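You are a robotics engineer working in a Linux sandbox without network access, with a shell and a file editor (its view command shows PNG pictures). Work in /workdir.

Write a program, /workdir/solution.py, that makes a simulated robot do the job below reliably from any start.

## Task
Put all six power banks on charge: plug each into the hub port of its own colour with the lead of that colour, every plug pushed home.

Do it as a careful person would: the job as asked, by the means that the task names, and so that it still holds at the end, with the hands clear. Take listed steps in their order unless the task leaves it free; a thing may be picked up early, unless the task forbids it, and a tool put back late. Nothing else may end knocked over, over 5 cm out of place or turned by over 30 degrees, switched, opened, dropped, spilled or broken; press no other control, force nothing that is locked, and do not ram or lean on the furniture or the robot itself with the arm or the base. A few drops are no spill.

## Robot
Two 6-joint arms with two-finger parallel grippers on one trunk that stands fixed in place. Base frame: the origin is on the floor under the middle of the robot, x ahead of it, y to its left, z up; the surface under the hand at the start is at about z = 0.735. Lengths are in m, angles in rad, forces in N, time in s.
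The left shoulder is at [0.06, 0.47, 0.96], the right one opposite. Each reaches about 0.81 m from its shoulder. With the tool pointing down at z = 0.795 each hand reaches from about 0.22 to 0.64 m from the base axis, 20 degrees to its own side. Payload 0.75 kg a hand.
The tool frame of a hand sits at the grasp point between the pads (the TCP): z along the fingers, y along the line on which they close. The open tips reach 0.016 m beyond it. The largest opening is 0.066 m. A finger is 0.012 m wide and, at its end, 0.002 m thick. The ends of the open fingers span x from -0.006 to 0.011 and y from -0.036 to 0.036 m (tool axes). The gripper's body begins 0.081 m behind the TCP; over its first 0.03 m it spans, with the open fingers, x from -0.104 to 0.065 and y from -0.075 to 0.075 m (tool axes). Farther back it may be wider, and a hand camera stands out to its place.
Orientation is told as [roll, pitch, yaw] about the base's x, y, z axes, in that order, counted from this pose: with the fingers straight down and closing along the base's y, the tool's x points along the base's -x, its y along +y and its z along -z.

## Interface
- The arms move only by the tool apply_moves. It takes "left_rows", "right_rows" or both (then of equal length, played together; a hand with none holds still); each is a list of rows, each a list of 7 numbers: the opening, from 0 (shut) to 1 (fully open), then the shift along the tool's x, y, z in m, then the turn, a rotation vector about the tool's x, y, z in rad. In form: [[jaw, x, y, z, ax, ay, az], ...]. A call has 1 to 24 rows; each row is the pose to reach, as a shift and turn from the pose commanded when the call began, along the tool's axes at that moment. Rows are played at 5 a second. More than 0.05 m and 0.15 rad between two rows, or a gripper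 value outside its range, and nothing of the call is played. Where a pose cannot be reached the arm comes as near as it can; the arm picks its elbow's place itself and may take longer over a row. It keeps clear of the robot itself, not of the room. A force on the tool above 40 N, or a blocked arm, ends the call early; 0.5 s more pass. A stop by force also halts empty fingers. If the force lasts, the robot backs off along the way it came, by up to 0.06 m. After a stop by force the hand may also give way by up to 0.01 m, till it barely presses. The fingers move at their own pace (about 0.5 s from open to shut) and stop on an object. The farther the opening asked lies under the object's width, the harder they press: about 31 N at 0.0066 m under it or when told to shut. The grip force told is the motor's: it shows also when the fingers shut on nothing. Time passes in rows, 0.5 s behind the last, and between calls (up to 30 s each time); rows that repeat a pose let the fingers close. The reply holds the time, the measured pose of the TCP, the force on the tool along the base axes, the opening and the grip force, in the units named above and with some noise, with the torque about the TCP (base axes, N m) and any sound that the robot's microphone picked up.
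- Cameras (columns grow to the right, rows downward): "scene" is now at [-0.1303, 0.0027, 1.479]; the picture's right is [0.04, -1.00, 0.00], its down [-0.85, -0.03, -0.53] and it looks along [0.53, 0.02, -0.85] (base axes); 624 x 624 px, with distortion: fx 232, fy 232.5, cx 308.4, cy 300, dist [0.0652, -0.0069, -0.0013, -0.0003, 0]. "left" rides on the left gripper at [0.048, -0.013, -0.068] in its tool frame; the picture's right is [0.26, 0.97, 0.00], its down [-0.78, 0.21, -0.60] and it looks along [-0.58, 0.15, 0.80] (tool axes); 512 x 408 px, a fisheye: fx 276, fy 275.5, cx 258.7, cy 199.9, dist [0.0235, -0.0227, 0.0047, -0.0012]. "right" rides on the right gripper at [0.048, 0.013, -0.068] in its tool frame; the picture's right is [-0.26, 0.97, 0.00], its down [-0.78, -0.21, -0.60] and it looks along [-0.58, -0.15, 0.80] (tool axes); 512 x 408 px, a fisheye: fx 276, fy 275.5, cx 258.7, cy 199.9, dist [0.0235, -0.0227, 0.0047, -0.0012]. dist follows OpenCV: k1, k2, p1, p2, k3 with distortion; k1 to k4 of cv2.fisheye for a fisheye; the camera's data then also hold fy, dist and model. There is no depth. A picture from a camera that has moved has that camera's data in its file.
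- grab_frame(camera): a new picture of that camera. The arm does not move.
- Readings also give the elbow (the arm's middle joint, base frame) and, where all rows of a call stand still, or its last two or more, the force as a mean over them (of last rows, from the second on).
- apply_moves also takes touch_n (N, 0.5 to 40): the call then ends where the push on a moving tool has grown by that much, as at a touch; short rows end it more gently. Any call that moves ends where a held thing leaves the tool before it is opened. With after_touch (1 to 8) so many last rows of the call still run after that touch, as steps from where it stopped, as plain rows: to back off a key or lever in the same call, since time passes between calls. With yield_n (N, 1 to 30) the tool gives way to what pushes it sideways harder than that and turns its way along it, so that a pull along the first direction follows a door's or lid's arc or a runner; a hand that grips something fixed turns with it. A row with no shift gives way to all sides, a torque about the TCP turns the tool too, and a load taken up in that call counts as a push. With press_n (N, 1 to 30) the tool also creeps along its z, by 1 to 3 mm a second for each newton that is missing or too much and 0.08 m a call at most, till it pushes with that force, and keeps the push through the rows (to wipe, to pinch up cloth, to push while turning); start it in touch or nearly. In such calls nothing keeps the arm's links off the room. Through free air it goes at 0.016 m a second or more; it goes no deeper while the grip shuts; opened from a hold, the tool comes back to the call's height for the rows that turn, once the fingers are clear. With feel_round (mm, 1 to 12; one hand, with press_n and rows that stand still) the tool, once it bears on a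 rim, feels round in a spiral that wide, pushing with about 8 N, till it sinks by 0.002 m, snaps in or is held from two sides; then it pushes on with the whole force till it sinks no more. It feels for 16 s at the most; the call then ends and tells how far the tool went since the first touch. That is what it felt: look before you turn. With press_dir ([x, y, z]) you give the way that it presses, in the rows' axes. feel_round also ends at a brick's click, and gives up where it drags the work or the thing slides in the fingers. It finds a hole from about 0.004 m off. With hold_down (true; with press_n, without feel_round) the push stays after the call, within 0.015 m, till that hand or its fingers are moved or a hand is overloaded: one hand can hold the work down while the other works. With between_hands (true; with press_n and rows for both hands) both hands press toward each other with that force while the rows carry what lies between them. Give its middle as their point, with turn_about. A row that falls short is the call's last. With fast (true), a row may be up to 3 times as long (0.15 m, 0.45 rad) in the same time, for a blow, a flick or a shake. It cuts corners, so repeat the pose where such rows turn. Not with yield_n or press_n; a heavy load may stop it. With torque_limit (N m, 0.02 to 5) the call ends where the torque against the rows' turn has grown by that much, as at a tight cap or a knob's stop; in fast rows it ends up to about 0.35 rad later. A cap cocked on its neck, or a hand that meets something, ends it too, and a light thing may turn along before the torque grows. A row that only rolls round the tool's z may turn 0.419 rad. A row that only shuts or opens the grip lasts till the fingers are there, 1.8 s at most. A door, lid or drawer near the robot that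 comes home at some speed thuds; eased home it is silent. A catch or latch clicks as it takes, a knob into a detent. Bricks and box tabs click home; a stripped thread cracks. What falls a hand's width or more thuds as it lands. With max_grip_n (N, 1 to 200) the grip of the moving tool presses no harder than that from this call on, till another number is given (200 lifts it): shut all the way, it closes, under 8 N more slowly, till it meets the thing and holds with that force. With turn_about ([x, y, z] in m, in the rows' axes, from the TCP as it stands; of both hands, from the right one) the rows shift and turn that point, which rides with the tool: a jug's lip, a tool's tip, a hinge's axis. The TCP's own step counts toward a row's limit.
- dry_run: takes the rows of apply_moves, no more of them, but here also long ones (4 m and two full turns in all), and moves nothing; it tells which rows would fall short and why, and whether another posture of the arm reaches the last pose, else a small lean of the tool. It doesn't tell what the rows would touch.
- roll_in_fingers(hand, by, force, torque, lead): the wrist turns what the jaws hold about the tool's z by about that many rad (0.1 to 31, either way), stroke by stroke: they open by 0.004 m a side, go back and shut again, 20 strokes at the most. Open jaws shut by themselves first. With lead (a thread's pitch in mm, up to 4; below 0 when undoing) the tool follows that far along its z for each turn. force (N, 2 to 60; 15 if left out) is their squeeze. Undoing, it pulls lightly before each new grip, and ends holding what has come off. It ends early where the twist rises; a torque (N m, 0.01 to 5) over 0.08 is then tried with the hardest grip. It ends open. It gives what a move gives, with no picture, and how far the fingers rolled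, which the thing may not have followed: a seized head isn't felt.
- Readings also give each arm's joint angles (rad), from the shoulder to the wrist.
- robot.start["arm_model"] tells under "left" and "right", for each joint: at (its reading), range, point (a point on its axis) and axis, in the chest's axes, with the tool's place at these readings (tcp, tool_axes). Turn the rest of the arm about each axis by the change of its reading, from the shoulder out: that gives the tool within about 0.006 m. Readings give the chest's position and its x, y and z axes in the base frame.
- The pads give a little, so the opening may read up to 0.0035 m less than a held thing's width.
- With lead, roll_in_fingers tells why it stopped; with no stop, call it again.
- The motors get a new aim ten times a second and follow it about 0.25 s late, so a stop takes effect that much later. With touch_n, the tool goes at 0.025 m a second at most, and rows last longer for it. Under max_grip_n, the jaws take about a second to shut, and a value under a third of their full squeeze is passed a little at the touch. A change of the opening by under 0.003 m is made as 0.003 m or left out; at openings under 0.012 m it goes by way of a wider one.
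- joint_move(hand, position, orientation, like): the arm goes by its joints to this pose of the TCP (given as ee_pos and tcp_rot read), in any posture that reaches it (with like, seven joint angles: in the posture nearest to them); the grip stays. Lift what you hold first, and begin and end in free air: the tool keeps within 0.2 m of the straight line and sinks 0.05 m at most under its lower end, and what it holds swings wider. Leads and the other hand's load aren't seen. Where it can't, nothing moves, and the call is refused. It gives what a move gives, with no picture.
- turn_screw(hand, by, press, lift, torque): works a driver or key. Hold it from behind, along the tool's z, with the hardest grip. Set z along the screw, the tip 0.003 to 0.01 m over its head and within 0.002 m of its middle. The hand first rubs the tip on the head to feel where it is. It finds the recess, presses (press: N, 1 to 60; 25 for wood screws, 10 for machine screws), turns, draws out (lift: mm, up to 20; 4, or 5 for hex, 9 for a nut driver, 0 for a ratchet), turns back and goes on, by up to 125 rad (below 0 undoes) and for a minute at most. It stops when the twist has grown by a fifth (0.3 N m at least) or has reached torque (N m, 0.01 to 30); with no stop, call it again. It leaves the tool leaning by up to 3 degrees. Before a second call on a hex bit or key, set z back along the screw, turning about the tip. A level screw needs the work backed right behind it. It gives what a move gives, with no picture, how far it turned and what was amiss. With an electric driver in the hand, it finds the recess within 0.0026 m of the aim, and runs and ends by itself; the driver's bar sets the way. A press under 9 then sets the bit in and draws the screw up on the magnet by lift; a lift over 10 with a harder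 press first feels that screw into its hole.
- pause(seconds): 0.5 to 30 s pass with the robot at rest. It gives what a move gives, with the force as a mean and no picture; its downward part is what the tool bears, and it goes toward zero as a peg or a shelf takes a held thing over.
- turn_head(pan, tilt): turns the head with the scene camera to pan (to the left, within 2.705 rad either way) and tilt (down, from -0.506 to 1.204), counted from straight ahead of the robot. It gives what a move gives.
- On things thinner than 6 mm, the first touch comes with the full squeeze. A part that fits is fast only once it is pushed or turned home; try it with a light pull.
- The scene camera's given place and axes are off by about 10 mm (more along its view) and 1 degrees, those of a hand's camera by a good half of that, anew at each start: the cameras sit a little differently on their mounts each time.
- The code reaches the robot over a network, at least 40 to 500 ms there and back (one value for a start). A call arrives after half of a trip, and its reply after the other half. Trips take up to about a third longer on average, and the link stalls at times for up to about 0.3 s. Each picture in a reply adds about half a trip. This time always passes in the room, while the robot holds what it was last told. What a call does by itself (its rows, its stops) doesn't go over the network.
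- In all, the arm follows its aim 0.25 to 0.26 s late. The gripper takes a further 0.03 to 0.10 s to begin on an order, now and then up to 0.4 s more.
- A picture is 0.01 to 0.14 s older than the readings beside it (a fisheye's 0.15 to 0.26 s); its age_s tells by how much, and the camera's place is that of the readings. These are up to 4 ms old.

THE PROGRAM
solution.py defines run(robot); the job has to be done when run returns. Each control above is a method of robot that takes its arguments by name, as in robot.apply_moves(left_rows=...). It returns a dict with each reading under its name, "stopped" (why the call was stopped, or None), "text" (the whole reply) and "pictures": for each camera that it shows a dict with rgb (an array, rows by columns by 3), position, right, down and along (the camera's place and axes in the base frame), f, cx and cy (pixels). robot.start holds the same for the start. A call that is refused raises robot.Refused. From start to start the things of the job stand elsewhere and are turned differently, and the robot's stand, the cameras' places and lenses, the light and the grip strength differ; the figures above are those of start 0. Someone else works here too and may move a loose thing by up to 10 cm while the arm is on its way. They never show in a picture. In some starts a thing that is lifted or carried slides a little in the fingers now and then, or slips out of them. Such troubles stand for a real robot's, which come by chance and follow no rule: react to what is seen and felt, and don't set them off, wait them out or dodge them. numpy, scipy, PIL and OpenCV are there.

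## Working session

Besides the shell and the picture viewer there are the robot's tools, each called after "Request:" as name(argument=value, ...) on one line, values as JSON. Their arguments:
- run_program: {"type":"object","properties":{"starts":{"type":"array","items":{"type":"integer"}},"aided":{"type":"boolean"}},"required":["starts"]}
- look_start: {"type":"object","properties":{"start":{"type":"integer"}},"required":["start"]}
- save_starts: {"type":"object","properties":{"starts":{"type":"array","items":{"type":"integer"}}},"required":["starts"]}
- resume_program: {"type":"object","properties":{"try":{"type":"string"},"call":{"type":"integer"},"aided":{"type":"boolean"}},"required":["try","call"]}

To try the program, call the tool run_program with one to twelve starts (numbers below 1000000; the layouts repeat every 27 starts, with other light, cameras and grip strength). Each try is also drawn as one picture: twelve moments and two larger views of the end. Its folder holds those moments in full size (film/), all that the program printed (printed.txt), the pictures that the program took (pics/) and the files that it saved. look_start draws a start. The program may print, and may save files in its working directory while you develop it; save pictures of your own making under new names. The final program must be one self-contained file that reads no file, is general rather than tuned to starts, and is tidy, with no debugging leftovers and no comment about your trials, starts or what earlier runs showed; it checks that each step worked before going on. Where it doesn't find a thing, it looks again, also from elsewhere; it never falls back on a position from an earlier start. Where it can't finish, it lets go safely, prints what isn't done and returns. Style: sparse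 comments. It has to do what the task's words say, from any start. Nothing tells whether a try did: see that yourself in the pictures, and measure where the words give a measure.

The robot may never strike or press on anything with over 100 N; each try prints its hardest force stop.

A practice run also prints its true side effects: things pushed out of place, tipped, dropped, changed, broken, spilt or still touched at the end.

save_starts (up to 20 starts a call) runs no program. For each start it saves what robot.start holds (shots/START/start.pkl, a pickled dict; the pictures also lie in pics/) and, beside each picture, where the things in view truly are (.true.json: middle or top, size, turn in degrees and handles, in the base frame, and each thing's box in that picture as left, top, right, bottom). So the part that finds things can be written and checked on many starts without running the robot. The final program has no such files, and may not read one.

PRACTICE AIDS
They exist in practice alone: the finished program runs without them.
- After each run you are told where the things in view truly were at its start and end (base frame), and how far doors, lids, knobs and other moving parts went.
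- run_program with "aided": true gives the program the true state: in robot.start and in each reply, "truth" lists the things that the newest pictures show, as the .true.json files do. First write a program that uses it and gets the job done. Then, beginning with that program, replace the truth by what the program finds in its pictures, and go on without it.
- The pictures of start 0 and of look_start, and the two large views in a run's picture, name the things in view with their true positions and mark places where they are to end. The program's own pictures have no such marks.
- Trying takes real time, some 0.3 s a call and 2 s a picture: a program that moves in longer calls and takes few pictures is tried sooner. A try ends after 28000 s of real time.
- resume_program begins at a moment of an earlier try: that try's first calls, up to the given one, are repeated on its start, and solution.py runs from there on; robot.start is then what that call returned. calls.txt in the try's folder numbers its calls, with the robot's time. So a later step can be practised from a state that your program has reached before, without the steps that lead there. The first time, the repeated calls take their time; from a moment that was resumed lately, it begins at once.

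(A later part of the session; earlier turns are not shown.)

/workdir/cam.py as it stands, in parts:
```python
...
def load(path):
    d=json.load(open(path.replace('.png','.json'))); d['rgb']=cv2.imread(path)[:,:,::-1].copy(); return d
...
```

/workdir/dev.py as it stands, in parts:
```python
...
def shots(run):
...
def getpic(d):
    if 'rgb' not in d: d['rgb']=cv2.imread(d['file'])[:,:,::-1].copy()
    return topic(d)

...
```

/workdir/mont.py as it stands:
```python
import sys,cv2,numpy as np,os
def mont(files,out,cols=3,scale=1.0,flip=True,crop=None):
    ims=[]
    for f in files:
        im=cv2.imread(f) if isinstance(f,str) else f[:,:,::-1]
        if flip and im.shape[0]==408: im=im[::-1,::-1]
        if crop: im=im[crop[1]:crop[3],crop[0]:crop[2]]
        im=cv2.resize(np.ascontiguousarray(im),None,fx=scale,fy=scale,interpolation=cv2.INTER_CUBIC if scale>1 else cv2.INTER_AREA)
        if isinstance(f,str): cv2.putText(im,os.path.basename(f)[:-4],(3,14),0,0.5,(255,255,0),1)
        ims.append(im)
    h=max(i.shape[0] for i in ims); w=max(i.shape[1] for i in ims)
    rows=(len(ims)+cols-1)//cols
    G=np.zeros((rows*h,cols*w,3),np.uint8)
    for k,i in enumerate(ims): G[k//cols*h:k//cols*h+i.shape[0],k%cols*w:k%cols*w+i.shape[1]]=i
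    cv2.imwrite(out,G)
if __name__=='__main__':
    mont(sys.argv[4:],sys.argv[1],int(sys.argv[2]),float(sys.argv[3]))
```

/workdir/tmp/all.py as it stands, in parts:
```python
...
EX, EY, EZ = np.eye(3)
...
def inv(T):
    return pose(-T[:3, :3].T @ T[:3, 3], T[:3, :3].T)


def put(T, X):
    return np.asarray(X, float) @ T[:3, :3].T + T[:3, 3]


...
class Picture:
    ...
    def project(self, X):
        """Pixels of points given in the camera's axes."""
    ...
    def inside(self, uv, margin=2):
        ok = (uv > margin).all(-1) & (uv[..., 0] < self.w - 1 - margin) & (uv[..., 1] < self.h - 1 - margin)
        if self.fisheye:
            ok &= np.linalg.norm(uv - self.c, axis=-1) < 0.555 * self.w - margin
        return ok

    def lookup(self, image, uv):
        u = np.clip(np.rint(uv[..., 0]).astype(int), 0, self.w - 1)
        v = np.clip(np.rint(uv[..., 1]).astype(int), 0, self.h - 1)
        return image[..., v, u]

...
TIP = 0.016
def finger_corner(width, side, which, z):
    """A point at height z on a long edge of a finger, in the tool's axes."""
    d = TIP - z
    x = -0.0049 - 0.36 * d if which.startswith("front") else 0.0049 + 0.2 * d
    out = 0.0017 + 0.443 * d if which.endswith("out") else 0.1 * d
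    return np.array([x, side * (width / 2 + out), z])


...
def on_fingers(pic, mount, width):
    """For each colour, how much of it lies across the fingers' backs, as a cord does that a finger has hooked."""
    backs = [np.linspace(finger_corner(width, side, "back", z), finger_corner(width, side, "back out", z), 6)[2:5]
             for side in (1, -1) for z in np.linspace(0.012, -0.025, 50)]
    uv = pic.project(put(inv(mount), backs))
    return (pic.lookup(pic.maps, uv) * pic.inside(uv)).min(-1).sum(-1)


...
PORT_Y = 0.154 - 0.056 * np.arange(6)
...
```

```bash
cd /workdir; cat src/f_plan.py; sed -n 1,179p src/a_base.py
```

```text
# ---------------------------------------------------------------- choosing grips and ways

CARRY = 0.08
STAND_OFF = 0.02
TILTS = (0.45, 0.55, 0.35, 0.65, 0.25, 0.12, 0.0)
SPARE = 0.012
MIDDLE_PORTS = 0.05
HAIRPIN = 0.15
CORD_JAW = 0.024
PLUG_POINTS = np.outer([0.01, -0.015, -0.04], EX)
LAYING = ((0.15, 0.26), (0.15, 0.16), (0.085, 0.13), (0.06, 0.11), (0.035, 0.085), (0.008, 0.045), (0, 0.015))
Plan = namedtuple("Plan", "cost arm tilt turned goal docks way", defaults=[None])


def grip_pose(X, kind, tilt, turned=False, back=0.7):
    """The tool's pose for taking a plug, the fingertips just clear of what it lies on; a roll is met halfway."""
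    at = flat(*put(X, -back * BODY[kind][0] * EX), heading(X)) @ twist((0, 0, 0, np.arcsin(righted(X)[2, 1]) / 2, 0, 0))
    return at @ upright((0.005 * np.sin(tilt) - 0.003) * EZ, np.pi * turned, tilt) @ pose(-TIP * EZ)


def hover(grip):
    return moved(grip, 0.018 * EZ) @ pose(-0.032 * EZ)


def usual_hold(kind, tilt, turned=False):
    return inv(grip_pose(pose(), kind, tilt, turned))


def effort(arm, poses, width, room):
    """The cost of working at each pose; infinite where the arm or the hand has too little room."""
    cost = arm.strain(poses) ** 2
    near = np.flatnonzero(cost < 0.72)
    gaps = np.zeros(len(cost))
    if len(near):
        gaps[near] = clearance(np.array(poses)[near], width, room)
    return np.where(gaps > 0.005, cost + ramp(gaps, 0.012, 0.005) * 0.5, np.inf)


def passable(arm, poses, width, room, margin):
    path = trace([poses[0], *poses], 0.015, 0.06)
    strain, gaps = arm.strain(path), clearance(path, width, room)
    return strain.max() < max(1, strain[0] + 0.05) and gaps.min() > min(margin, gaps[0] - 0.002, gaps[-1] - 0.002)


def eased(arm, T, height):
    """The pose with its fingertips at least so high, drawn toward the shoulder or pushed from it where that is needed."""
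    T = moved(T, max(0, TABLE + height + TIP - T[2, 3]) * EZ)
    inward = np.r_[arm.points[1][:2] - T[:2, 3], 0]
    options = [moved(T, t * inward / norm(inward)) for t in (0, 0.015, 0.03, 0.06, -0.03, -0.06)]
    return options[np.maximum(arm.strain(options), 0.6).argmin()]


def at_ease(arm, T):
    away = T[:2, 3] - arm.points[1][:2]
    return eased(arm, upright(T[:3, 3], np.arctan2(away[1], away[0]), 0), 0.15)


def free_way(arm, goal, width, room):
    """A way for the empty hand that stays above the leads."""
    here = arm.tool
    up, over = eased(arm, here, 0.13), eased(arm, goal, 0.13)
    ways = [[up, over, goal], [up, at_ease(arm, up), over, goal], [up, at_ease(arm, over), over, goal],
            [up, at_ease(arm, up), at_ease(arm, over), over, goal]]
    if norm(gap(here, goal)[:2]) < 0.03:
        ways.insert(0, [goal])
    return next((way for way in ways if passable(arm, [here] + way, width, room, 0.012)), None)


def carry_way(arm, key, hold, start, end, room):
    """Tool poses that draw a lead low and sideways along the front of the hub, so that its other end stays on the table."""
    a, b, width = inv(room.station) @ start, inv(room.station) @ end, BODY[key[1]][1]
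    slide = [X @ inv(hold) for X in (start, moved(start, 0.012 * EZ), moved(end, 0.012 * EZ), end)]
    if b[2, 3] < 0.02 and norm(gap(a, b)[:3]) < 0.075 and passable(arm, slide, width, room, 0.008):
        return slide[1:]
    spots = [a[:2, 3]]
    if a[0, 3] > -0.035 and abs(a[1, 3]) > 0.18:
        spots.append(np.array([-0.045, np.sign(a[1, 3]) * 0.24]))
    sidelong = key[1] == WIDE and 0.02 < b[2, 3] and 0.02 < b[1, 3] - a[1, 3] < 0.2 and all(other[0] <= key[0] for other in room.plugs)
    spots.append(np.array([min(b[0, 3], -0.045), b[1, 3] - min(0.04, b[1, 3] - a[1, 3]) * sidelong]))
    lengths = np.cumsum([0] + [norm(q - p) + 1e-6 for p, q in zip(spots, spots[1:])])
    marks = np.unique(np.r_[min(0.04, lengths[-1] / 3), lengths[1:], max(lengths[-1] - 0.07, lengths[-1] * 2 / 3)])
    points = np.c_[np.interp(marks, lengths, [p[0] for p in spots]), np.interp(marks, lengths, [p[1] for p in spots])]
    share = marks / lengths[-1]
    even = heading(a) + (heading(b) - heading(a)) * share
    ahead = np.sign(b[1, 3] - a[1, 3]) * np.minimum(1, 3 * np.minimum(share, 1 - share) + 0.5 * (share < 1) * (share > 0.5))
    for veer in (1.0, 0.5, 0) if mate(key) not in room.plugs and abs(b[1, 3] - a[1, 3]) > 0.15 else (0,):
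        for dip in (0, 0.2, 0.4):
            plugs = [room.station @ flat(x, y, max(CARRY - 0.04 * sidelong, b[2, 3]), yaw + veer * turn) @ pose(R=rot((0, dip * (t < 1) * np.sign(-hold[0, 0]), 0)))
                     for (x, y), yaw, turn, t in zip(points, even, ahead, share)]
            way = [X @ inv(hold) for X in [moved(start, 0.02 * EZ)] + plugs + [end]]
            if passable(arm, [start @ inv(hold)] + way, width, room, 0.008):
                return way
    return None


def towed(spot, poses, kind):
    """About where a lead's other plug comes to lie when this one is carried through the poses."""
    for X in trace(poses, 0.02, 0.2):
        lead = put(X, -(BODY[kind][0] + 0.05) * EX)[:2]
        spot = lead + (spot - lead) * min(1, 0.19 / norm(spot - lead))
    return spot


def stand_off(key, station):
    return station @ port(key) @ pose(-(BLADE[key[1]][0] + STAND_OFF) * EX)


def dock_effort(arm, key, hold, room):
    """An arm that works at the far end of the hub leaves the other no room to hold the hub down."""
    poses = [stand_off(key, room.station) @ inv(hold), room.station @ port(key) @ inv(hold)]
    strain = arm.strain(poses)
    if strain[1] > 0.85 or np.isinf(effort(arm, poses[:1], BODY[key[1]][1], room)[0]):
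        return np.inf
    return strain.max() ** 2 + (arm.side * port(key)[1, 3] < -MIDDLE_PORTS)


def grips(arms, key, X, room, turned=False):
    poses = [grip_pose(X, key[1], tilt, turned) for tilt in TILTS]
    for arm in arms:
        costs = effort(arm, poses, girth(X, key[1]) + SPARE, room) + np.where(arm.strain([hover(T) for T in poses]) < 0.95, 0, np.inf)
        yield from ((cost, arm, tilt) for cost, tilt in zip(costs, TILTS) if np.isfinite(cost))


def with_way(plans, key, X, room):
    """The cheapest of the plans for which there is a way to carry the plug."""
    for plan in sorted((plan for plan in plans if np.isfinite(plan.cost)), key=lambda plan: plan.cost):
        way = carry_way(plan.arm, key, usual_hold(key[1], plan.tilt, plan.turned), righted(X), plan.goal, room)
        if way:
            return plan._replace(way=way)
    return None


def plan_direct(arms, key, X, room):
    """One grip from the table to the port."""
    docking = lambda arm, tilt: 2 * dock_effort(arm, key, usual_hold(key[1], tilt), room) + 6 * (tilt - 0.45) ** 2
    return with_way([Plan(cost + docking(arm, tilt), arm, tilt, False, stand_off(key, room.station), True)
                     for cost, arm, tilt in grips(arms, key, X, room)], key, X, room)


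def onward(arms, key, spots, room):
    """For each pose of a plug on the table, the cost of taking it from there to its port."""
    cost = np.full(len(spots), np.inf)
    for arm, tilt in product(arms, TILTS):
        hold = usual_hold(key[1], tilt)
        docking = 2 * dock_effort(arm, key, hold, room) + 6 * (tilt - 0.45) ** 2
        if np.isfinite(docking):
            cost = np.minimum(cost, docking + 1.5 * effort(arm, spots @ inv(hold), BODY[key[1]][1] + SPARE, room))
    return cost


def plan_relay(arms, key, X, room, taken, tried, roll):
    """A move to a free place on the table from which one grip reaches the port; the plug is put down with this roll.

    tried: poses in which the plug was put down before, to no avail.
    """
    kind, width = key[1], BODY[key[1]][1] + SPARE
    grid = np.array([(x, y, yaw) for x in np.arange(-0.14, -0.035, 0.02) for y in np.arange(-0.34, 0.35, 0.02) for yaw in np.linspace(-1.5, 1.5, 7)])
    spots = np.array([room.station @ flat(x, y, BODY[kind][2] / 2, yaw) for x, y, yaw in grid])
    along = put_all(spots, PLUG_POINTS)
    free = np.linalg.norm(along[:, :, None, :2] - taken[None, None, :, :2], axis=-1).min((1, 2))
    cost = 3 * ramp(free, 0.045, 0.015) + 0.15 * grid[:, 2] ** 2 + 3 * np.linalg.norm(spots[:, :2, 3] - X[:2, 3], axis=1)
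    cost += 2 * ramp(along[:, :, 0].min(1), room.edge + 0.05, room.edge + 0.015)
    for T in tried:
        cost += ramp(np.linalg.norm((spots - T)[:, :2, 3] / 0.08, axis=1) + np.linalg.norm((spots - T)[:, :2, 0], axis=1), 1, 0)
    ok = along[:, :, 0].min(1) > room.edge + 0.012
    if mate(key) in room.plugs:
        ok &= np.linalg.norm(along[:, 2] - put(room.station @ port(mate(key)), -0.06 * EX), axis=1) < 0.2
    spots, cost = spots[ok], cost[ok] + onward(arms, key, spots[ok], room)
    ok = np.isfinite(cost)
    spots, cost, options = spots[ok] @ twist((0, 0, 0.01 * abs(roll), roll, 0, 0)), cost[ok], []
    for turned in (False, True) if len(spots) else ():
        for first, arm, tilt in grips(arms, key, X, room, turned):
            total = cost + first + turned + (tilt - 0.35) ** 2 + effort(arm, spots @ inv(usual_hold(kind, tilt, turned)), width, room)
            options += [Plan(total[k], arm, tilt, turned, spots[k], False) for k in np.argsort(total)[:4]]
    return with_way(options, key, X, room)


def berth(colour):
    """Where a lead's plugs should lie before they are plugged in: clear of the loop that the lead before it makes."""
    return np.array([-0.05, PORT_Y[colour] - 0.09])


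def lane(colour):
    """The room in front of the hub that a lead needs while it is plugged in."""
    return (-0.21, berth(colour)[1] - 0.04, 0), (0, PORT_Y[colour] + 0.01, 0)


def places(arms, colour, room, taken):
    """The best free places for a lead, as poses of the point between its plugs, each with a cost."""
    grid = np.array(list(product(np.arange(-0.095, 0.25, 0.015), berth(colour)[1] + np.arange(-0.72, 0.72, 0.015), np.linspace(-0.9, 1.2, 8))))
    spots = room.station @ twists(np.c_[grid[:, :2], np.zeros((len(grid), 3)), grid[:, 2]])
    points = put_all(spots, np.array([(x, y, 0) for x in np.linspace(0.01, -HAIRPIN, 7) for y in (-0.028, 0.028)]))
    free = KDTree(taken[:, :2]).query(points[..., :2])[0]
    from_hub = box_gap(put(inv(room.station), points), *HUB[0]).min(1)
    depth = points[:, :6, 0].min(1) - room.edge
    cost = 10 * np.linalg.norm(grid[:, :2] - berth(colour), axis=1) + grid[:, 2] ** 2 + 3 * ramp(free[:, :6].min(1), 0.04, 0.01)
    cost += ramp(free.min(1), 0.03, 0) + ramp(from_hub, 0.04, 0.01) + 2 * ramp(depth, 0.05, 0.02)
    ok = (free[:, :6].min(1) > 0.012) & (from_hub > np.where(grid[:, 0] < -0.03, 0.018, 0.05)) & (depth > 0.02)
    ok &= (abs(points[..., 1] - room.station[1, 3]).max(1) < 0.5) & (points[..., 0].min(1) > PLATFORM[1][0] - 0.013)
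    # A lead that is left short of its berth has to lie where the right hand can take it on.
    short, bends = grid[:, 1] > berth(colour)[1] + 0.04, points[:, -2:].mean(1)
    cost += short * 3 * (ramp(np.linalg.norm((bends - arms[1].points[1])[:, :2], axis=1), 0.55, 0.68) + ramp(bends[:, 0], 0.27, 0.23))
    best = np.concatenate([np.flatnonzero(among)[np.argsort(cost[among])[:count]] for among, count in ((ok & ~short, 400), (ok & short, 120))])
    spots, cost = spots[best], cost[best]
    for kind, y in ((WIDE, 0.028), (NARROW, -0.028)) if len(best) else ():
        cost += 0.6 * np.minimum(onward(arms, (colour, kind), spots @ pose((0, y, BODY[kind][2] / 2)), room), 1.5)
    return spots, cost


def cord_grip(line, i, turn, tilt, lean):
    """The tool's pose for taking a cord at a point of its line, leaning along the cord by `tilt` and across it by `lean`."""
    along = line[i - 2] - line[i + 2]
    tips = flat(*line[i, :2], max(line[i, 2] - 0.01, TABLE - 0.002), np.arctan2(along[1], along[0]))
    return tips @ pose(R=rot(lean * EX)) @ upright((0, 0, 0), turn, tilt) @ pose(-TIP * EZ)


def way_out(line, room):
    """The pull along the table that frees a cord, if it runs under a corner of the hub."""
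    under = box_gap(put(inv(room.station), line) * (1, 1, 0), *HUB[0]) < 0.006
    outward = np.sign(((line - put(room.station, np.mean(HUB[0], 0))) * across(line)).sum(1))
    pull = (across(line) * outward[:, None])[under].sum(0)
    return 0.06 * pull / (norm(pull) + 1e-9) + 0.01 * under.any() * EZ


def ferry_ways(arm, turn, line, i, spots, costs, room):
    """Ways to ferry a lead with this grip, each with its cost and its spot; the hand may lean otherwise at the end."""
    ahead = across(line)[i] * np.sign(across(line)[i] @ (line.mean(0) - line[i]))
    bend = flat(*line[i, :2], TABLE, np.arctan2(ahead[1], ahead[0]))
    leans = np.array(list(product((0, 0.3, -0.3, 0.55, -0.55, 0.8, 1.0), (0, 0.25, -0.25, 0.45, -0.45))))
    grips = np.array([cord_grip(line, i, turn, *lean) for lean in leans])
    # The lift slants away from the robot's platform, whose edge could catch the hanging plugs.
    pull = way_out(line, room)
    lift = pull + (max(0, PLATFORM[1][0] + 0.11 - line[i, 0] - pull[0]), 0, LAYING[0][1])
    first = effort(arm, grips, CORD_JAW, room) + np.maximum(arm.strain(pose(lift) @ grips), 0.5) ** 4
    first = np.where(leans[:, 0] < 0.6, first + leans ** 2 @ (1.5, 6), np.inf)
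    for lean, H in zip(leans, inv(bend) @ grips) if np.isfinite(first).any() else ():
        joined = first + ((leans - lean) ** 2).sum(1)
        G, poses = grips[joined.argmin()], np.array([spots @ pose((x - HAIRPIN, 0, z)) @ H for x, z in LAYING])
        strains = np.array([arm.strain(stage) for stage in poses])
        for early in range(4):
            end = len(LAYING) - early
            total = costs + joined.min() + strains[:end].max(0) ** 2 + 0.3 * lean @ lean + 0.1 * early ** 2
            ok = np.flatnonzero(strains[:end].max(0) < 0.88)
            ok = ok[np.argsort(total[ok])[:40]]
            for k in ok[clearance(poses[end - 1, ok], 0.014, room) > 0.01][:2] if len(ok) else ():
                yield total[k], [G, moved(G, pull), moved(G, lift), *poses[:end, k]], spots[k]


def plan_ferry(arms, line, crowd, spots, costs, room):
    """Lifts a lead by the middle of its cord till it hangs, and lays it out with its plugs at one of the spots.

    crowd: a cost for each point of the line.  Gives the arm, the point's number, the tool's poses and the spot.
    """
    holds = sorted((crowd[i] + 0.06 * (i - middle(line)) ** 2, i) for i in range(middle(line) - 2, middle(line) + 3) if line[i, 0] > room.edge - 0.04)
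    for own, i in holds if len(spots) else ():
        options = [(cost, arm, way, spot) for arm, turn in product(arms, (0, np.pi)) if own < 0.9
                   for cost, way, spot in ferry_ways(arm, turn, line, i, spots, costs, room)]
        for cost, arm, way, spot in sorted(options, key=lambda option: option[0]):
            if passable(arm, way, 0.004, room, 0.008):
                log('  ferry cost %.2f' % (own + cost), arm.hand, i - middle(line), len(way), show(inv(room.station) @ spot), 'lean %.2f' % way[0][2, 1])  #D
                return arm, i, way, spot
    return None


def plan_draw(arms, key, X, other, bend, room, taken):
    """A short pull on a plug that brings the middle of its cord into the open, away from the robot and the table's edge."""
    kind, along = key[1], put(X, -BODY[key[1]][0] * EX) - bend
    along = along * (1, 1, 0) / norm(along[:2])
    pulls = np.array([d * rot(a * EZ) @ along for d in (0.03, 0.045, 0.06) for a in np.linspace(-0.9, 0.9, 7)])
    spots, bends = np.array([moved(X, pull) for pull in pulls]), bend + 0.7 * np.outer(pulls @ along, along)
    body, tree = put_all(spots, PLUG_POINTS), KDTree(taken[:, :2])
    free = KDTree(np.r_[taken[:, :2], put(other, PLUG_POINTS)[:, :2]]).query(body[..., :2])[0].min(1)
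    cost = 3 * ramp(free, 0.035, 0.015) + 2 * ramp(tree.query(bends[:, :2])[0], 0.025, 0.005) + 10 * (X - other)[:3, 3] @ along
    cost += 30 * np.maximum(max(room.edge, PLATFORM[1][0] + 0.08) - bends[:, 0], 0) + ((pulls - np.outer(pulls @ along, along)) ** 2).sum(1) * 300
    cost[(free < 0.012) | (body[..., 0].min(1) < room.edge + 0.02) | (box_gap(put(inv(room.station), body), *HUB[0]).min(1) < 0.012)] = np.inf
    options = []
    for first, arm, tilt in grips(arms, key, X, room):
        total = cost + first + (tilt - 0.35) ** 2 + effort(arm, spots @ inv(usual_hold(kind, tilt)), BODY[kind][1] + SPARE, room)
        options.append(Plan(total.min(), arm, tilt, False, spots[total.argmin()], False))
    return with_way(options, key, X, room)


def plan_brace(arm, key, station):
    """The bank to press on, as near to the hub's middle as the other hand at the port allows, and the pose for it."""
    spots = [(bank, station @ upright((x, BANK_Y[bank], BANK_TOP), -arm.side * turn, tilt) @ pose(-TIP * EZ))
             for bank in np.argsort(abs(BANK_Y)) if (BANK_Y[bank] - port(key)[1, 3]) * arm.side > 0.16
             for x in (0.09, 0.07) for turn in (0.5, 0.8) for tilt in (0.45, 0.6)]
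    costs = [max(arm.strain([T, moved(T, 0.04 * EZ)]).max(), 0.5) + 0.003 * k for k, (_, T) in enumerate(spots)]
    return spots[np.argmin(costs)] if spots and min(costs) < 0.95 else None


def plan_tug(arms, key, line, room, taken, crowd):
    """Where to take a cord, and where to draw it so that the plug at the line's start comes to lie in the open.

    crowd: a cost for each point of the line.  Gives the arm, the point's number and the tool's poses.
    """
    options, boxes = [], [HUB[0]] + [plug_box(other) for other in room.plugs]
    pulls = np.array([(d * np.cos(a), d * np.sin(a), 0) for d in (0.04, 0.07, 0.1) for a in np.arange(24) * 15 * DEG])
    for i in range(3, min(len(line) - 2, 30)):
        along, rod = line[i - 2] - line[i + 2], line[i] - line[0]
        if abs(along[2]) > 0.6 * norm(along) or line[i, 2] < TABLE or np.isinf(crowd[i]):
            continue
        ends = line[i] + pulls
        trail = (line[0] - ends) * (1, 1, 0)
        trail /= np.linalg.norm(trail, axis=1, keepdims=True) + 1e-9
        plug = (ends + (norm(rod) + 0.015) * trail) * (1, 1, 0) + CORD_Z * EZ
        gaps = np.min([box_gap(put(inv(room.station), plug), *box) for box in boxes], 0)
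        free = np.linalg.norm(plug[:, None, :2] - taken[None, :, :2], axis=-1).min(1)
        cost = 3 * ramp(gaps, 0.06, 0) + ramp(free, 0.04, 0.01) + 3 * ramp(plug[:, 0], room.edge + 0.05, room.edge)
        cost += 0.5 * (1 - trail @ room.station[:3, 0]) + 6 * i * LINK + crowd[i]
        ok = pulls @ rod > 0.2 * np.linalg.norm(pulls, axis=1) * norm(rod)
        if mate(key) in room.plugs:
            ok &= np.linalg.norm(ends - boot_end(room.station @ port(mate(key)), 1 - key[1]), axis=1) < CORD - i * LINK - 0.025
        for k in np.flatnonzero(ok)[np.argsort(cost[ok])[:4]]:
            for arm in arms:
                for turn, tilt, lean in product((0, np.pi), (0.3, 0, 0.55), (0, 0.35, -0.35)):
                    G = cord_grip(line, i, turn, tilt, lean)
                    way = [G, moved(G, 0.006 * EZ), moved(G, 0.7 * pulls[k] + 0.006 * EZ), moved(G, pulls[k] + (CORD_Z + 0.012 - put(G, TIP * EZ)[2]) * EZ)]
                    strain = arm.strain(way).max()
                    if strain < 0.85:
                        options.append((cost[k] + strain ** 2 + abs(lean), arm, i, way))
    for _, arm, i, way in sorted(options, key=lambda option: option[0]):
        if clearance(way[:1], 0.02, room)[0] > 0.006 and clearance(way[-1:], 0.016, room)[0] > 0.015 and passable(arm, way, 0.004, room, 0.008):
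            return arm, i, way
    return None
"""Puts six power banks on charge: each lead's wide plug into the hub, its narrow plug into the bank."""
from collections import Counter, namedtuple
from contextlib import contextmanager, suppress
from itertools import product

import cv2
import numpy as np
from scipy.ndimage import gaussian_filter1d, map_coordinates
from scipy.spatial import KDTree
from scipy.spatial.transform import Rotation

DEG = np.pi / 180
TABLE = 0.735
COLOURS = ("red", "yellow", "green", "blue", "pink", "white")
WHITE = 5
DOWN = np.diag([-1.0, 1.0, -1.0])
EX, EY, EZ = np.eye(3)


# ---------------------------------------------------------------- geometry

def pose(p=(0, 0, 0), R=None):
    T = np.eye(4)
    T[:3, 3] = p
    if R is not None:
        T[:3, :3] = R
    return T


def rot(v):
    return cv2.Rodrigues(np.array(v, float))[0]


def rotvec(R):
    return Rotation.from_matrix(R[:3, :3]).as_rotvec()


def inv(T):
    return pose(-T[:3, :3].T @ T[:3, 3], T[:3, :3].T)


def put(T, X):
    return np.asarray(X, float) @ T[:3, :3].T + T[:3, 3]


def twist(x):
    return pose(x[:3], rot(x[3:6]))


def untwist(T):
    return np.r_[T[:3, 3], rotvec(T)]


def flat(x, y, z, yaw):
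    return pose((x, y, z), rot((0, 0, yaw)))


def moved(T, by):
    return pose(T[:3, 3] + by, T[:3, :3])


def heading(T):
    return np.arctan2(T[1, 0], T[0, 0])


def corners(lo, hi):
    return np.array([(x, y, z) for x in (lo[0], hi[0]) for y in (lo[1], hi[1]) for z in (lo[2], hi[2])])


def wrap(a):
    return (a + np.pi) % (2 * np.pi) - np.pi


def norm(v):
    return float(np.linalg.norm(v))


def ramp(v, lo, hi):
    return np.clip((v - lo) / (hi - lo), 0, 1)


# ---------------------------------------------------------------- pictures

class Picture:
    def __init__(self, data):
        self.rgb = np.asarray(data["rgb"]).astype(np.float32)
        self.h, self.w = self.rgb.shape[:2]
        self.f = np.array([data["f"], data.get("fy", data["f"])])
        self.c = np.array([data["cx"], data["cy"]])
        self.k = np.r_[np.asarray(data.get("dist", ()), float), np.zeros(5)][:5]
        self.fisheye = data.get("model") == "fisheye"
        u, _, v = np.linalg.svd(np.array([data["right"], data["down"], data["along"]], float).T)
        self.told = pose(data["position"], u @ v)
        self.cam = self.told
        self.hidden = np.zeros((self.h, self.w), bool)
        self._maps = None

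    def project(self, X):
        """Pixels of points given in the camera's axes."""
        k = self.k
        if self.fisheye:
            r = np.hypot(X[..., 0], X[..., 1]) + 1e-12
            t = np.arctan2(r, X[..., 2])
            s = np.minimum(t * t, 2.0)
            xy = X[..., :2] * (t * (1 + s * (k[0] + s * (k[1] + s * (k[2] + s * k[3])))) / r)[..., None]
        else:
            z = np.maximum(X[..., 2], 1e-3)
            a, b = X[..., 0] / z, X[..., 1] / z
            s = np.minimum(a * a + b * b, 5.0)
            g = 1 + s * (k[0] + s * (k[1] + s * k[4]))
            xy = np.stack([a * g + 2 * k[2] * a * b + k[3] * (s + 2 * a * a),
                           b * g + k[2] * (s + 2 * b * b) + 2 * k[3] * a * b], -1)
        return xy * self.f + self.c

    def pixels(self, X):
        return self.project(put(inv(self.cam), X))

    def inside(self, uv, margin=2):
        ok = (uv > margin).all(-1) & (uv[..., 0] < self.w - 1 - margin) & (uv[..., 1] < self.h - 1 - margin)
        if self.fisheye:
            ok &= np.linalg.norm(uv - self.c, axis=-1) < 0.555 * self.w - margin
        return ok

    def lookup(self, image, uv):
        u = np.clip(np.rint(uv[..., 0]).astype(int), 0, self.w - 1)
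        v = np.clip(np.rint(uv[..., 1]).astype(int), 0, self.h - 1)
        return image[..., v, u]

    def outline(self, corners, grow=0):
        """The pixels that a convex body covers."""
        t = np.linspace(0, 1, 9)[:, None, None, None]
        P = put(inv(self.cam), (corners[:, None] * t + corners[None] * (1 - t)).reshape(-1, 3))
        mask = np.zeros((self.h, self.w), np.uint8)
        P = P[P[:, 2] > 0.002]
        if len(P):
            cv2.fillConvexPoly(mask, cv2.convexHull(np.rint(8 * self.project(P)).astype(np.int32)), 1, shift=3)
        return cv2.dilate(mask, cv2.getStructuringElement(cv2.MORPH_ELLIPSE, (2 * grow + 1,) * 2)) > 0

    def sees(self, uv, margin=2):
        return self.inside(uv, margin) & ~self.lookup(self.hidden, uv)

    @property
    def maps(self):
        """How much each pixel looks like each colour, judged against the table's wood."""
        if self._maps is None:
            rgb = cv2.GaussianBlur(self.rgb, (0, 0), 0.7)
            log = np.log(rgb + 8)
            a, b = log[..., 0] - log[..., 1], log[..., 2] - log[..., 1]
            wood = (a > 0.02) & (a < 0.3) & (b < -0.08) & (b > -0.4) & (rgb[..., 1] > 110)
            if wood.sum() > 200:
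                wood &= rgb[..., 1] >= np.percentile(rgb[..., 1][wood], 40)
                a0, b0, blue = np.median(a[wood]), np.median(b[wood]), np.median(rgb[..., 2][wood])
            else:
                a0, b0, blue = 0.14, -0.21, 150.0
            a, b = a - a0, b - b0
            hue, strength = np.degrees(np.arctan2(b, a)), np.hypot(a, b)
            lit = ramp(rgb.max(-1), 35, 55)
            maps = [ramp(abs((hue - mid + 180) % 360 - 180), half + 8, half) * ramp(strength, lo, 1.6 * lo) * lit
                    for mid, half, lo in ((3, 14, 0.3), (-90, 20, 0.28), (-155, 20, 0.25), (123, 17, 0.36), (48, 18, 0.2))]
            # In bright light, yellow's red and green are both clipped.
            maps[1] = np.maximum(maps[1], ramp(rgb[..., 1], 244, 250) * ramp(b, -0.06, -0.12))
            table = ((abs(a) < 0.1) & (b < 0.06) & (b > -0.15) & (rgb[..., 2] > 0.3 * blue)).astype(np.float32)
            shade = (cv2.blur(table * rgb[..., 2], (41, 41)) + 0.1 * blue) / (cv2.blur(table, (41, 41)) + 0.1)
            fringe = cv2.dilate(maps[COLOURS.index("blue")], np.ones((5, 5)))
            maps.append(ramp(b, 0.09, 0.15) * ramp(strength, 0.5, 0.4) * ramp(a, 0.08, 0.02)
                        * ramp(rgb[..., 2] / np.minimum(shade, blue), 0.62, 0.87) * (1 - fringe))
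            self._maps = np.array(maps, np.float32)
        return self._maps

    def clutter(self):
        """Where cords or plugs lie; white counts only near sharp edges, which glare doesn't have."""
        contrast = cv2.morphologyEx(cv2.GaussianBlur(self.rgb[..., 2], (0, 0), 1), cv2.MORPH_GRADIENT, np.ones((5, 5)))
        return np.maximum(self.maps[:WHITE].max(0), self.maps[WHITE] * (contrast > 12))

    def from_above(self, image, xs, ys, z):
        """The image as it falls on a level plane; rows follow x and columns y."""
        X, Y = np.meshgrid(xs, ys, indexing="ij")
        uv = self.pixels(np.stack([X, Y, np.full_like(X, z)], -1)).astype(np.float32)
        return cv2.remap(image, uv[..., 0], uv[..., 1], cv2.INTER_LINEAR), self.sees(uv)
```

```bash
cd /workdir; cat t_m.py t_p.py t_v.py ed.py res.py; cat xlib.py; grep -n "PORT_Y\|^BODY\|^CORD\|^BOOT\|^BLADE" src/c_*.py | head; grep -n -B6 -A12 "PLAN" runs/041_start94/printed.txt | sed -n 1,5p
```

```text
from dev import *
ims=[]
for a in sys.argv[1:]:
    r,ns=a.split(':'); S=shots(r)
    for n in map(int,ns.split(',')):
        d=S[n]; getpic(d); im=np.ascontiguousarray(d['rgb'][::-1,::-1]); im=cv2.resize(im,(320,255),interpolation=cv2.INTER_AREA)
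        cv2.putText(im,'%s %d %s'%(r,n,d['tag']),(3,14),0,0.45,(0,255,255),1); ims.append(im)
mont(ims,'tmp/a.png',5,1.0,flip=False)
import sys,glob,os,cv2,numpy as np
from mont import mont
run=sorted(glob.glob('runs/'+sys.argv[1]+'*'))[0]; lo,hi=int(sys.argv[2]),int(sys.argv[3]); st=int(sys.argv[4]) if len(sys.argv)>4 else 1
F=sorted((int(os.path.basename(f).split('_')[0]),f) for f in glob.glob(run+'/pics/*.png'))
F=[x for x in F if lo<=x[0]<=hi][::st][:30]
ims=[]
for n,f in F:
    im=cv2.imread(f)[:,:,::-1]; im=np.ascontiguousarray(im[::-1,::-1]); im=cv2.resize(im,(256,204) if len(F)>12 else (384,306),interpolation=cv2.INTER_AREA)
    cv2.putText(im,os.path.basename(f)[:-4],(3,14),0,0.5,(0,255,255),1); ims.append(im)
mont(ims,'tmp/a.png',6 if len(F)>12 else 4,1.0,flip=False)
from dev import *
S=shots(sys.argv[1]); ns=[int(a) for a in sys.argv[2:]]
sheet(S,ns,'tmp/a.png',3,0.85)
def sub(f,a,b,cnt=1):
    f='/workdir/src/'+f+'.py'; s=open(f).read(); assert a in s,(f,a); open(f,'w').write(s.replace(a,b) if cnt==0 else s.replace(a,b,cnt))
def cut(f,a,b,new):
    f='/workdir/src/'+f+'.py'; s=open(f).read(); i=s.index(a); j=s.index(b,i) if b else len(s); open(f,'w').write(s[:i]+new+s[j:])
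# python3 res.py RUN CALL [colours to work on]: builds solution.py for resuming that try at that call
import sys,pickle,subprocess,re
from dev import shots
run,call=sys.argv[1],int(sys.argv[2]); S=shots(run)
n=min(k for k in S if k>call); d=S[n]
st=pickle.load(open('shots/%d/start.pkl'%(int(re.search(r'start(\d+)',run)[1])%27),'rb'))
keep={k:st[k] for k in ('arm_model','chest position','chest axes')}
only=[int(c) for c in sys.argv[3]] if len(sys.argv)>3 else list(range(6))
open('tmp/xres.py','w').write('''
_init=Job.__init__
def init(self,robot):
    robot.start=dict(robot.start)
    print('resume keys',[k for k in ('arm_model','chest position') if k in robot.start])
    for k,v in %r.items(): robot.start.setdefault(k,v)
    _init(self,robot); self.home=%r; self.offered=%r
    for k in self.home: self.proof[k]=3
    for c in range(6):
        if c not in %r: self.tries[c]=25; LIMIT[0]+=25
    LIMIT[0]-=len(self.home)+6
    for a in self.arms: self.rise(a)
Job.__init__=init
'''%(keep,d['home'],d['offered'],only))
subprocess.run('python3 build.py xlib.py tmp/xres.py',shell=True); print(d['home'],d['offered'])


import pickle, traceback
np.set_printoptions(suppress=True,linewidth=250,precision=1)
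PLAYS=[]; CALLS=[0]; SHOTS=[]; LIMIT=[24]; SCENE=False; JOB=[None]
def log(*a): print(*a)
class Rec:
    def __init__(s,r): s.r=r; s.start=r.start; s.Refused=r.Refused
    def __getattr__(s,name):
        f=getattr(s.r,name)
        def g(**kw):
            CALLS[0]+=1; return f(**kw)
        return g
def show(T): return '%s %s'%(T[:3,3]*1e3,rotvec(T)/DEG)
def shot(a,tag,margin=2):
    p=a.look(margin); j=JOB[0]
    SHOTS.append(dict(tag=tag,n=CALLS[0],hand=a.hand,cam=p.cam,tool=a.tool,read=a.read,mount=a.mount,width=a.width,lens=(p.f,p.c,p.k),S=j.station,home=set(j.home),offered=set(j.offered),told=p.told))
    print('[%d]'%CALLS[0],end='')
    return p
def txt(a): return [l for l in a.reply['text'].split('\n') if not l.startswith(('left_','right_','chest','head','time','left j','right j'))]
_play=Arm.play
def play(self,aims,jaw=None,**how):
    try: _play(self,aims,jaw,**how)
    finally:
        r=self.reply; h=self.hand
        PLAYS.append(dict(n=CALLS[0],hand=h,aim=self.aim,read=self.read,q=self.q,lag=self.lag,force=self.force,ft=r[h+'_ft_force'],torque=r[h+'_torque'],J=self.forward(self.q)[1],raw=r[h+'_joint angles'],text=txt(self),last=aims[-3:],keys=[k for k in r if 'mean' in k]))
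Arm.play=play
def run(robot):
    job=JOB[0]=Job(Rec(robot))
    try: job.work(); job.finish()
    except Exception: traceback.print_exc(file=__import__('sys').stdout)
    finally:
        pickle.dump(SHOTS,open('shots.pkl','wb')); pickle.dump(PLAYS,open('plays.pkl','wb'))
        print(' '*2300); print('RESULT',len(job.home),'home; tries',sum(job.tries.values()),'missing',' '.join(COLOURS[k[0]][0]+'WN'[k[1]] for k in KEYS if k not in job.home))
src/c_station.py:6:PORT_Y = 0.154 - 0.056 * np.arange(6)
src/c_station.py:8:BANK_Y = PORT_Y - 0.028
src/c_station.py:19:                     (PORT_Z, [(0, PORT_Y[k] + d, k) for k in range(WHITE) for d in (-0.011, 0.011)])):
src/c_station.py:51:                ((0, PORT_Y[k], PORT_Z), (0.017, 0.0137), (9, 7), 0.003, 1, 1, 0),
src/c_station.py:52:                ((-0.0003, PORT_Y[k], PORT_Z), (0.0073, 0.0034), (5, 2), 0.001, -1, 2 + k, 0),
src/c_station.py:83:        on = [(0, PORT_Y[k] + y, PORT_Z + z) for y, z in ((-0.012, 0.009), (0.012, 0.009), (-0.012, -0.009), (0.012, -0.009))]
src/c_station.py:85:        off = [(0, PORT_Y[k] + y, PORT_Z + z) for y, z in ((-0.023, 0), (0.023, 0), (0, 0.02))]
src/c_tplug.py:7:BODY = np.array([(0.028, 0.016, 0.008), (0.024, 0.012, 0.008)])
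src/c_tplug.py:8:BLADE = np.array([(0.0088, 0.0124, 0.0044), (0.0064, 0.0084, 0.0025)])
src/c_tplug.py:9:BOOT = [0.008, 0.0032, 0.00225]
42-STEP wide red plug 62
43-[64]   saw wide red plug 0.92 [367.9  24.3] -15
44-   saw narrow red plug 0.96 [346.9 -27.6] -15
45-   saw narrow red plug 0.62 [211.7  20.2] 145
46-   saw narrow yellow plug 0.89 [509.1 167.6] 15
```

```bash
cd /workdir; python3 - <<'E'
from dev import *
for r,n in (('041_start94',292),('040_start67',368),('039_start25',555)):
    S=shots('/workdir/runs/'+r)
    print(r,[(k,S[k]['tag']) for k in S if abs(k-n)<14])
E
```

```text
041_start94 [(288, 'glance'), (290, 'mid'), (292, 'near'), (297, 'open'), (300, 'entry'), (302, 'down'), (304, 'al0')]
040_start67 [(355, 'open'), (364, 'glance'), (366, 'mid'), (368, 'near'), (373, 'open')]
039_start25 [(551, 'glance'), (553, 'mid'), (555, 'near'), (558, 'open'), (561, 'entry'), (564, 'brace'), (568, 'down')]
```

```bash
cd /workdir; python3 t_m.py 041_start94:288,290,292,297,300 040_start67:364,366,368,373 039_start25:551,553,555,558,561; grep -n -A6 "^\[288\]" runs/041_start94/printed.txt | cut -c1-220; grep -n -A14 "^\[364\]" runs/040_start67/printed.txt | cut -c1-220; grep -n -A8 "^\[551\]" runs/039_start25/printed.txt | cut -c1-220
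```

```text
170:[288]   saw wide green plug 0.91 [352.6 -57.2] -15
171-   saw narrow green plug 0.97 [ 325.6 -107.1] -20
172-   saw narrow white plug 0.33 [ 206.5 -253.6] 90
173-   saw narrow white plug 0.40 [ 278.5 -272.3] 40
174-  line green 53 True
175-PLAN wide green plug cost 0.00 left 0.45 False dock from [-46.1   6.3   4. ] [ 0.   0.  -2.7]
176-[290] mid 0.91 69 [356.8 -60.8 737.3] [  0.    3.1 -14.1]
219:[364]   saw wide green plug 0.96 [347.7 -39.6] -5
220-   saw narrow green plug 0.93 [ 352.1 -129.9] -20
221-  line green 55 True
222-   lies [-55.1  22.4   4. ] [0. 0. 7.] 0.00 [-32. -65.   4.] [ 0.  0. -8.] 0.00
223-NOTE draw wide green plug 2.78 0.00 [ 25.1 -16.4] bend [207.9 -74.5 737. ]
224-PLAN wide green plug cost 2.78 right 0.35 False [-27.1  11.6   4. ] [0. 0. 7.] from [-55.1  22.4   4. ] [0. 0. 7.]
225-[366] mid 0.99 78 [346.6 -39.6 736.4] [-0.5  1.3 -6.6]
226-[368] near 0.83 60 [349.2 -40.5 735.8] [-1.6  1.8 -6.5] 0.7
227- down [ 0.9 -1.5  5. ] [ 0.5  3.1 -5.8]
228-[373] open 0.80 57 [-16.    1.3  26.3] [   0.6 -157.4   -0.6] width 0.015
229- carried [ 5.3 10.8 -7.4] 0.015
230-STEP wide green plug 379
231-[382]   saw narrow green plug 0.96 [ 353.2 -129.5] -15
232-   saw narrow green plug 0.72 [369.6 -62.6] -10
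233-   saw narrow green plug 0.57 [223.1 -51.6] 75
350:[551]   saw wide pink plug 0.88 [ 381.  -130.7] -5
351-   saw narrow pink plug 0.93 [ 386.  -188.2] -5
352-   saw narrow pink plug 0.51 [ 287.1 -123.4] 15
353-   saw narrow white plug 0.75 [ 533.7 -263.8] 15
354-   saw narrow white plug 0.72 [ 541.9 -305. ] 10
355-  line pink 54 True
356-PLAN wide pink plug cost 0.00 right 0.45 False dock from [ -45.8 -104.8    4. ] [0.  0.  3.4]
357-[553] mid 0.91 69 [ 390.4 -126.3  737. ] [ 0.3  2.5 -3.2]
358-[555] near 0.82 61 [ 388.7 -126.6  738.3] [-0.5  2.1 -3.3] 0.7
```

View /workdir/tmp/a.png

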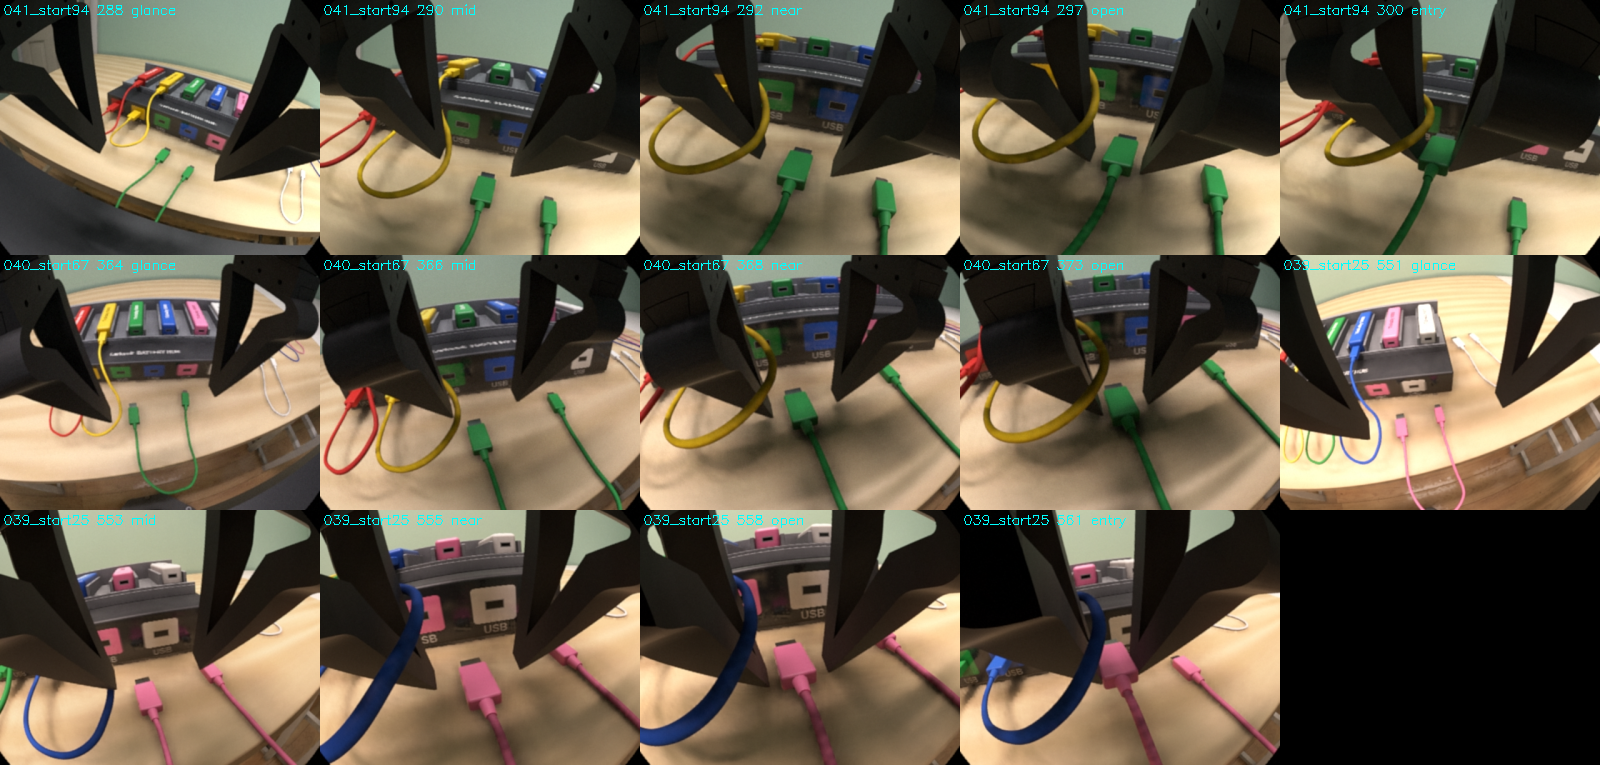

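```bash
cd /workdir; cat > t_hook.py <<'E'
from dev import *
res=[]
def inner(pic,mount,width):
    P=[np.linspace(finger_corner(width,side,"front",z),finger_corner(width,side,"back",z),6)[1:5] for side in (1,-1) for z in np.linspace(0.012,-0.04,60)]
    uv=pic.project(put(inv(mount),P))
    return (pic.lookup(pic.maps,uv)*pic.inside(uv)).max(-1).sum(-1)
for run in sys.argv[1:]:
    for r in sorted(glob.glob('/workdir/runs/'+run+'*')):
        try: S=shots(r)
        except Exception as e: continue
        for n,d in S.items():
            if d['tag'] in ('near','open'):
                done=[c for c in range(6) if (c,0) in d['home'] and (c,1) in d['home']]
                if not done: continue
                p=getpic(d); h=on_fingers(p,d['mount'],d['width']); i=inner(p,d['mount'],d['width']); del d['rgb']
                loc=put(inv(d['S']),put(d['tool'],TIP*EZ))
                res.append((os.path.basename(r),n,d['tag'],h,i,done,loc,d['hand'],len(d['home'])))
pickle.dump(res,open('tmp/hook_%s.pkl'%sys.argv[1],'wb'))
E
(python3 t_hook.py 039 040 041 042 & python3 t_hook.py 043 044 045; wait); python3 - <<'E'
from dev import *
R=pickle.load(open('tmp/hook_039.pkl','rb'))+pickle.load(open('tmp/hook_043.pkl','rb'))
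print(len(R))
D=[]
for r,n,tag,h,i,done,loc,hand,nh in R:
    c=max(done); d=PORT_Y[c]-loc[1]
    if tag=='near' and nh%2==0 and loc[0]<0: D.append(d)
    hh=h[done].max(); ii=i[done].max()
    if hh>0.3 or ii>1: print(r,n,tag,hand,'%.1f %.1f'%(hh,ii),done[h[done].argmax()],done[i[done].argmax()],'d %.3f x %.3f z %.3f'%(d,loc[0],loc[2]),nh)
print(np.histogram(D,np.r_[-1,np.arange(0.04,0.2,0.01),1]))
E
```

```text
1237
039_start25 555 near right 2.8 11.4 3 3 d 0.087 x -0.055 z 0.015 8
039_start25 558 open right 0.2 4.4 3 3 d 0.088 x -0.058 z 0.004 8
040_start64 492 open left 0.0 3.8 0 0 d -0.032 x -0.093 z 0.006 5
040_start67 368 near right 6.9 21.9 1 1 d 0.080 x -0.076 z 0.012 4
040_start67 373 open right 8.4 23.1 1 1 d 0.079 x -0.072 z 0.005 4
040_start67 388 near right 0.0 1.2 0 1 d 0.094 x -0.041 z 0.013 4
040_start67 392 open right 17.2 14.9 1 1 d 0.093 x -0.037 z 0.005 4
041_start94 292 near left 7.2 12.9 1 1 d 0.094 x -0.060 z 0.016 4
041_start94 297 open left 4.2 14.1 1 1 d 0.092 x -0.061 z 0.006 4
(array([12,  0,  0,  2,  2,  3, 19, 34, 76, 64, 12,  1,  7, 14, 16, 12, 19]), array([-1.  ,  0.04,  0.05,  0.06,  0.07,  0.08,  0.09,  0.1 ,  0.11,  0.12,  0.13,  0.14,  0.15,  0.16,  0.17,  0.18,  0.19,  1.  ]))
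```

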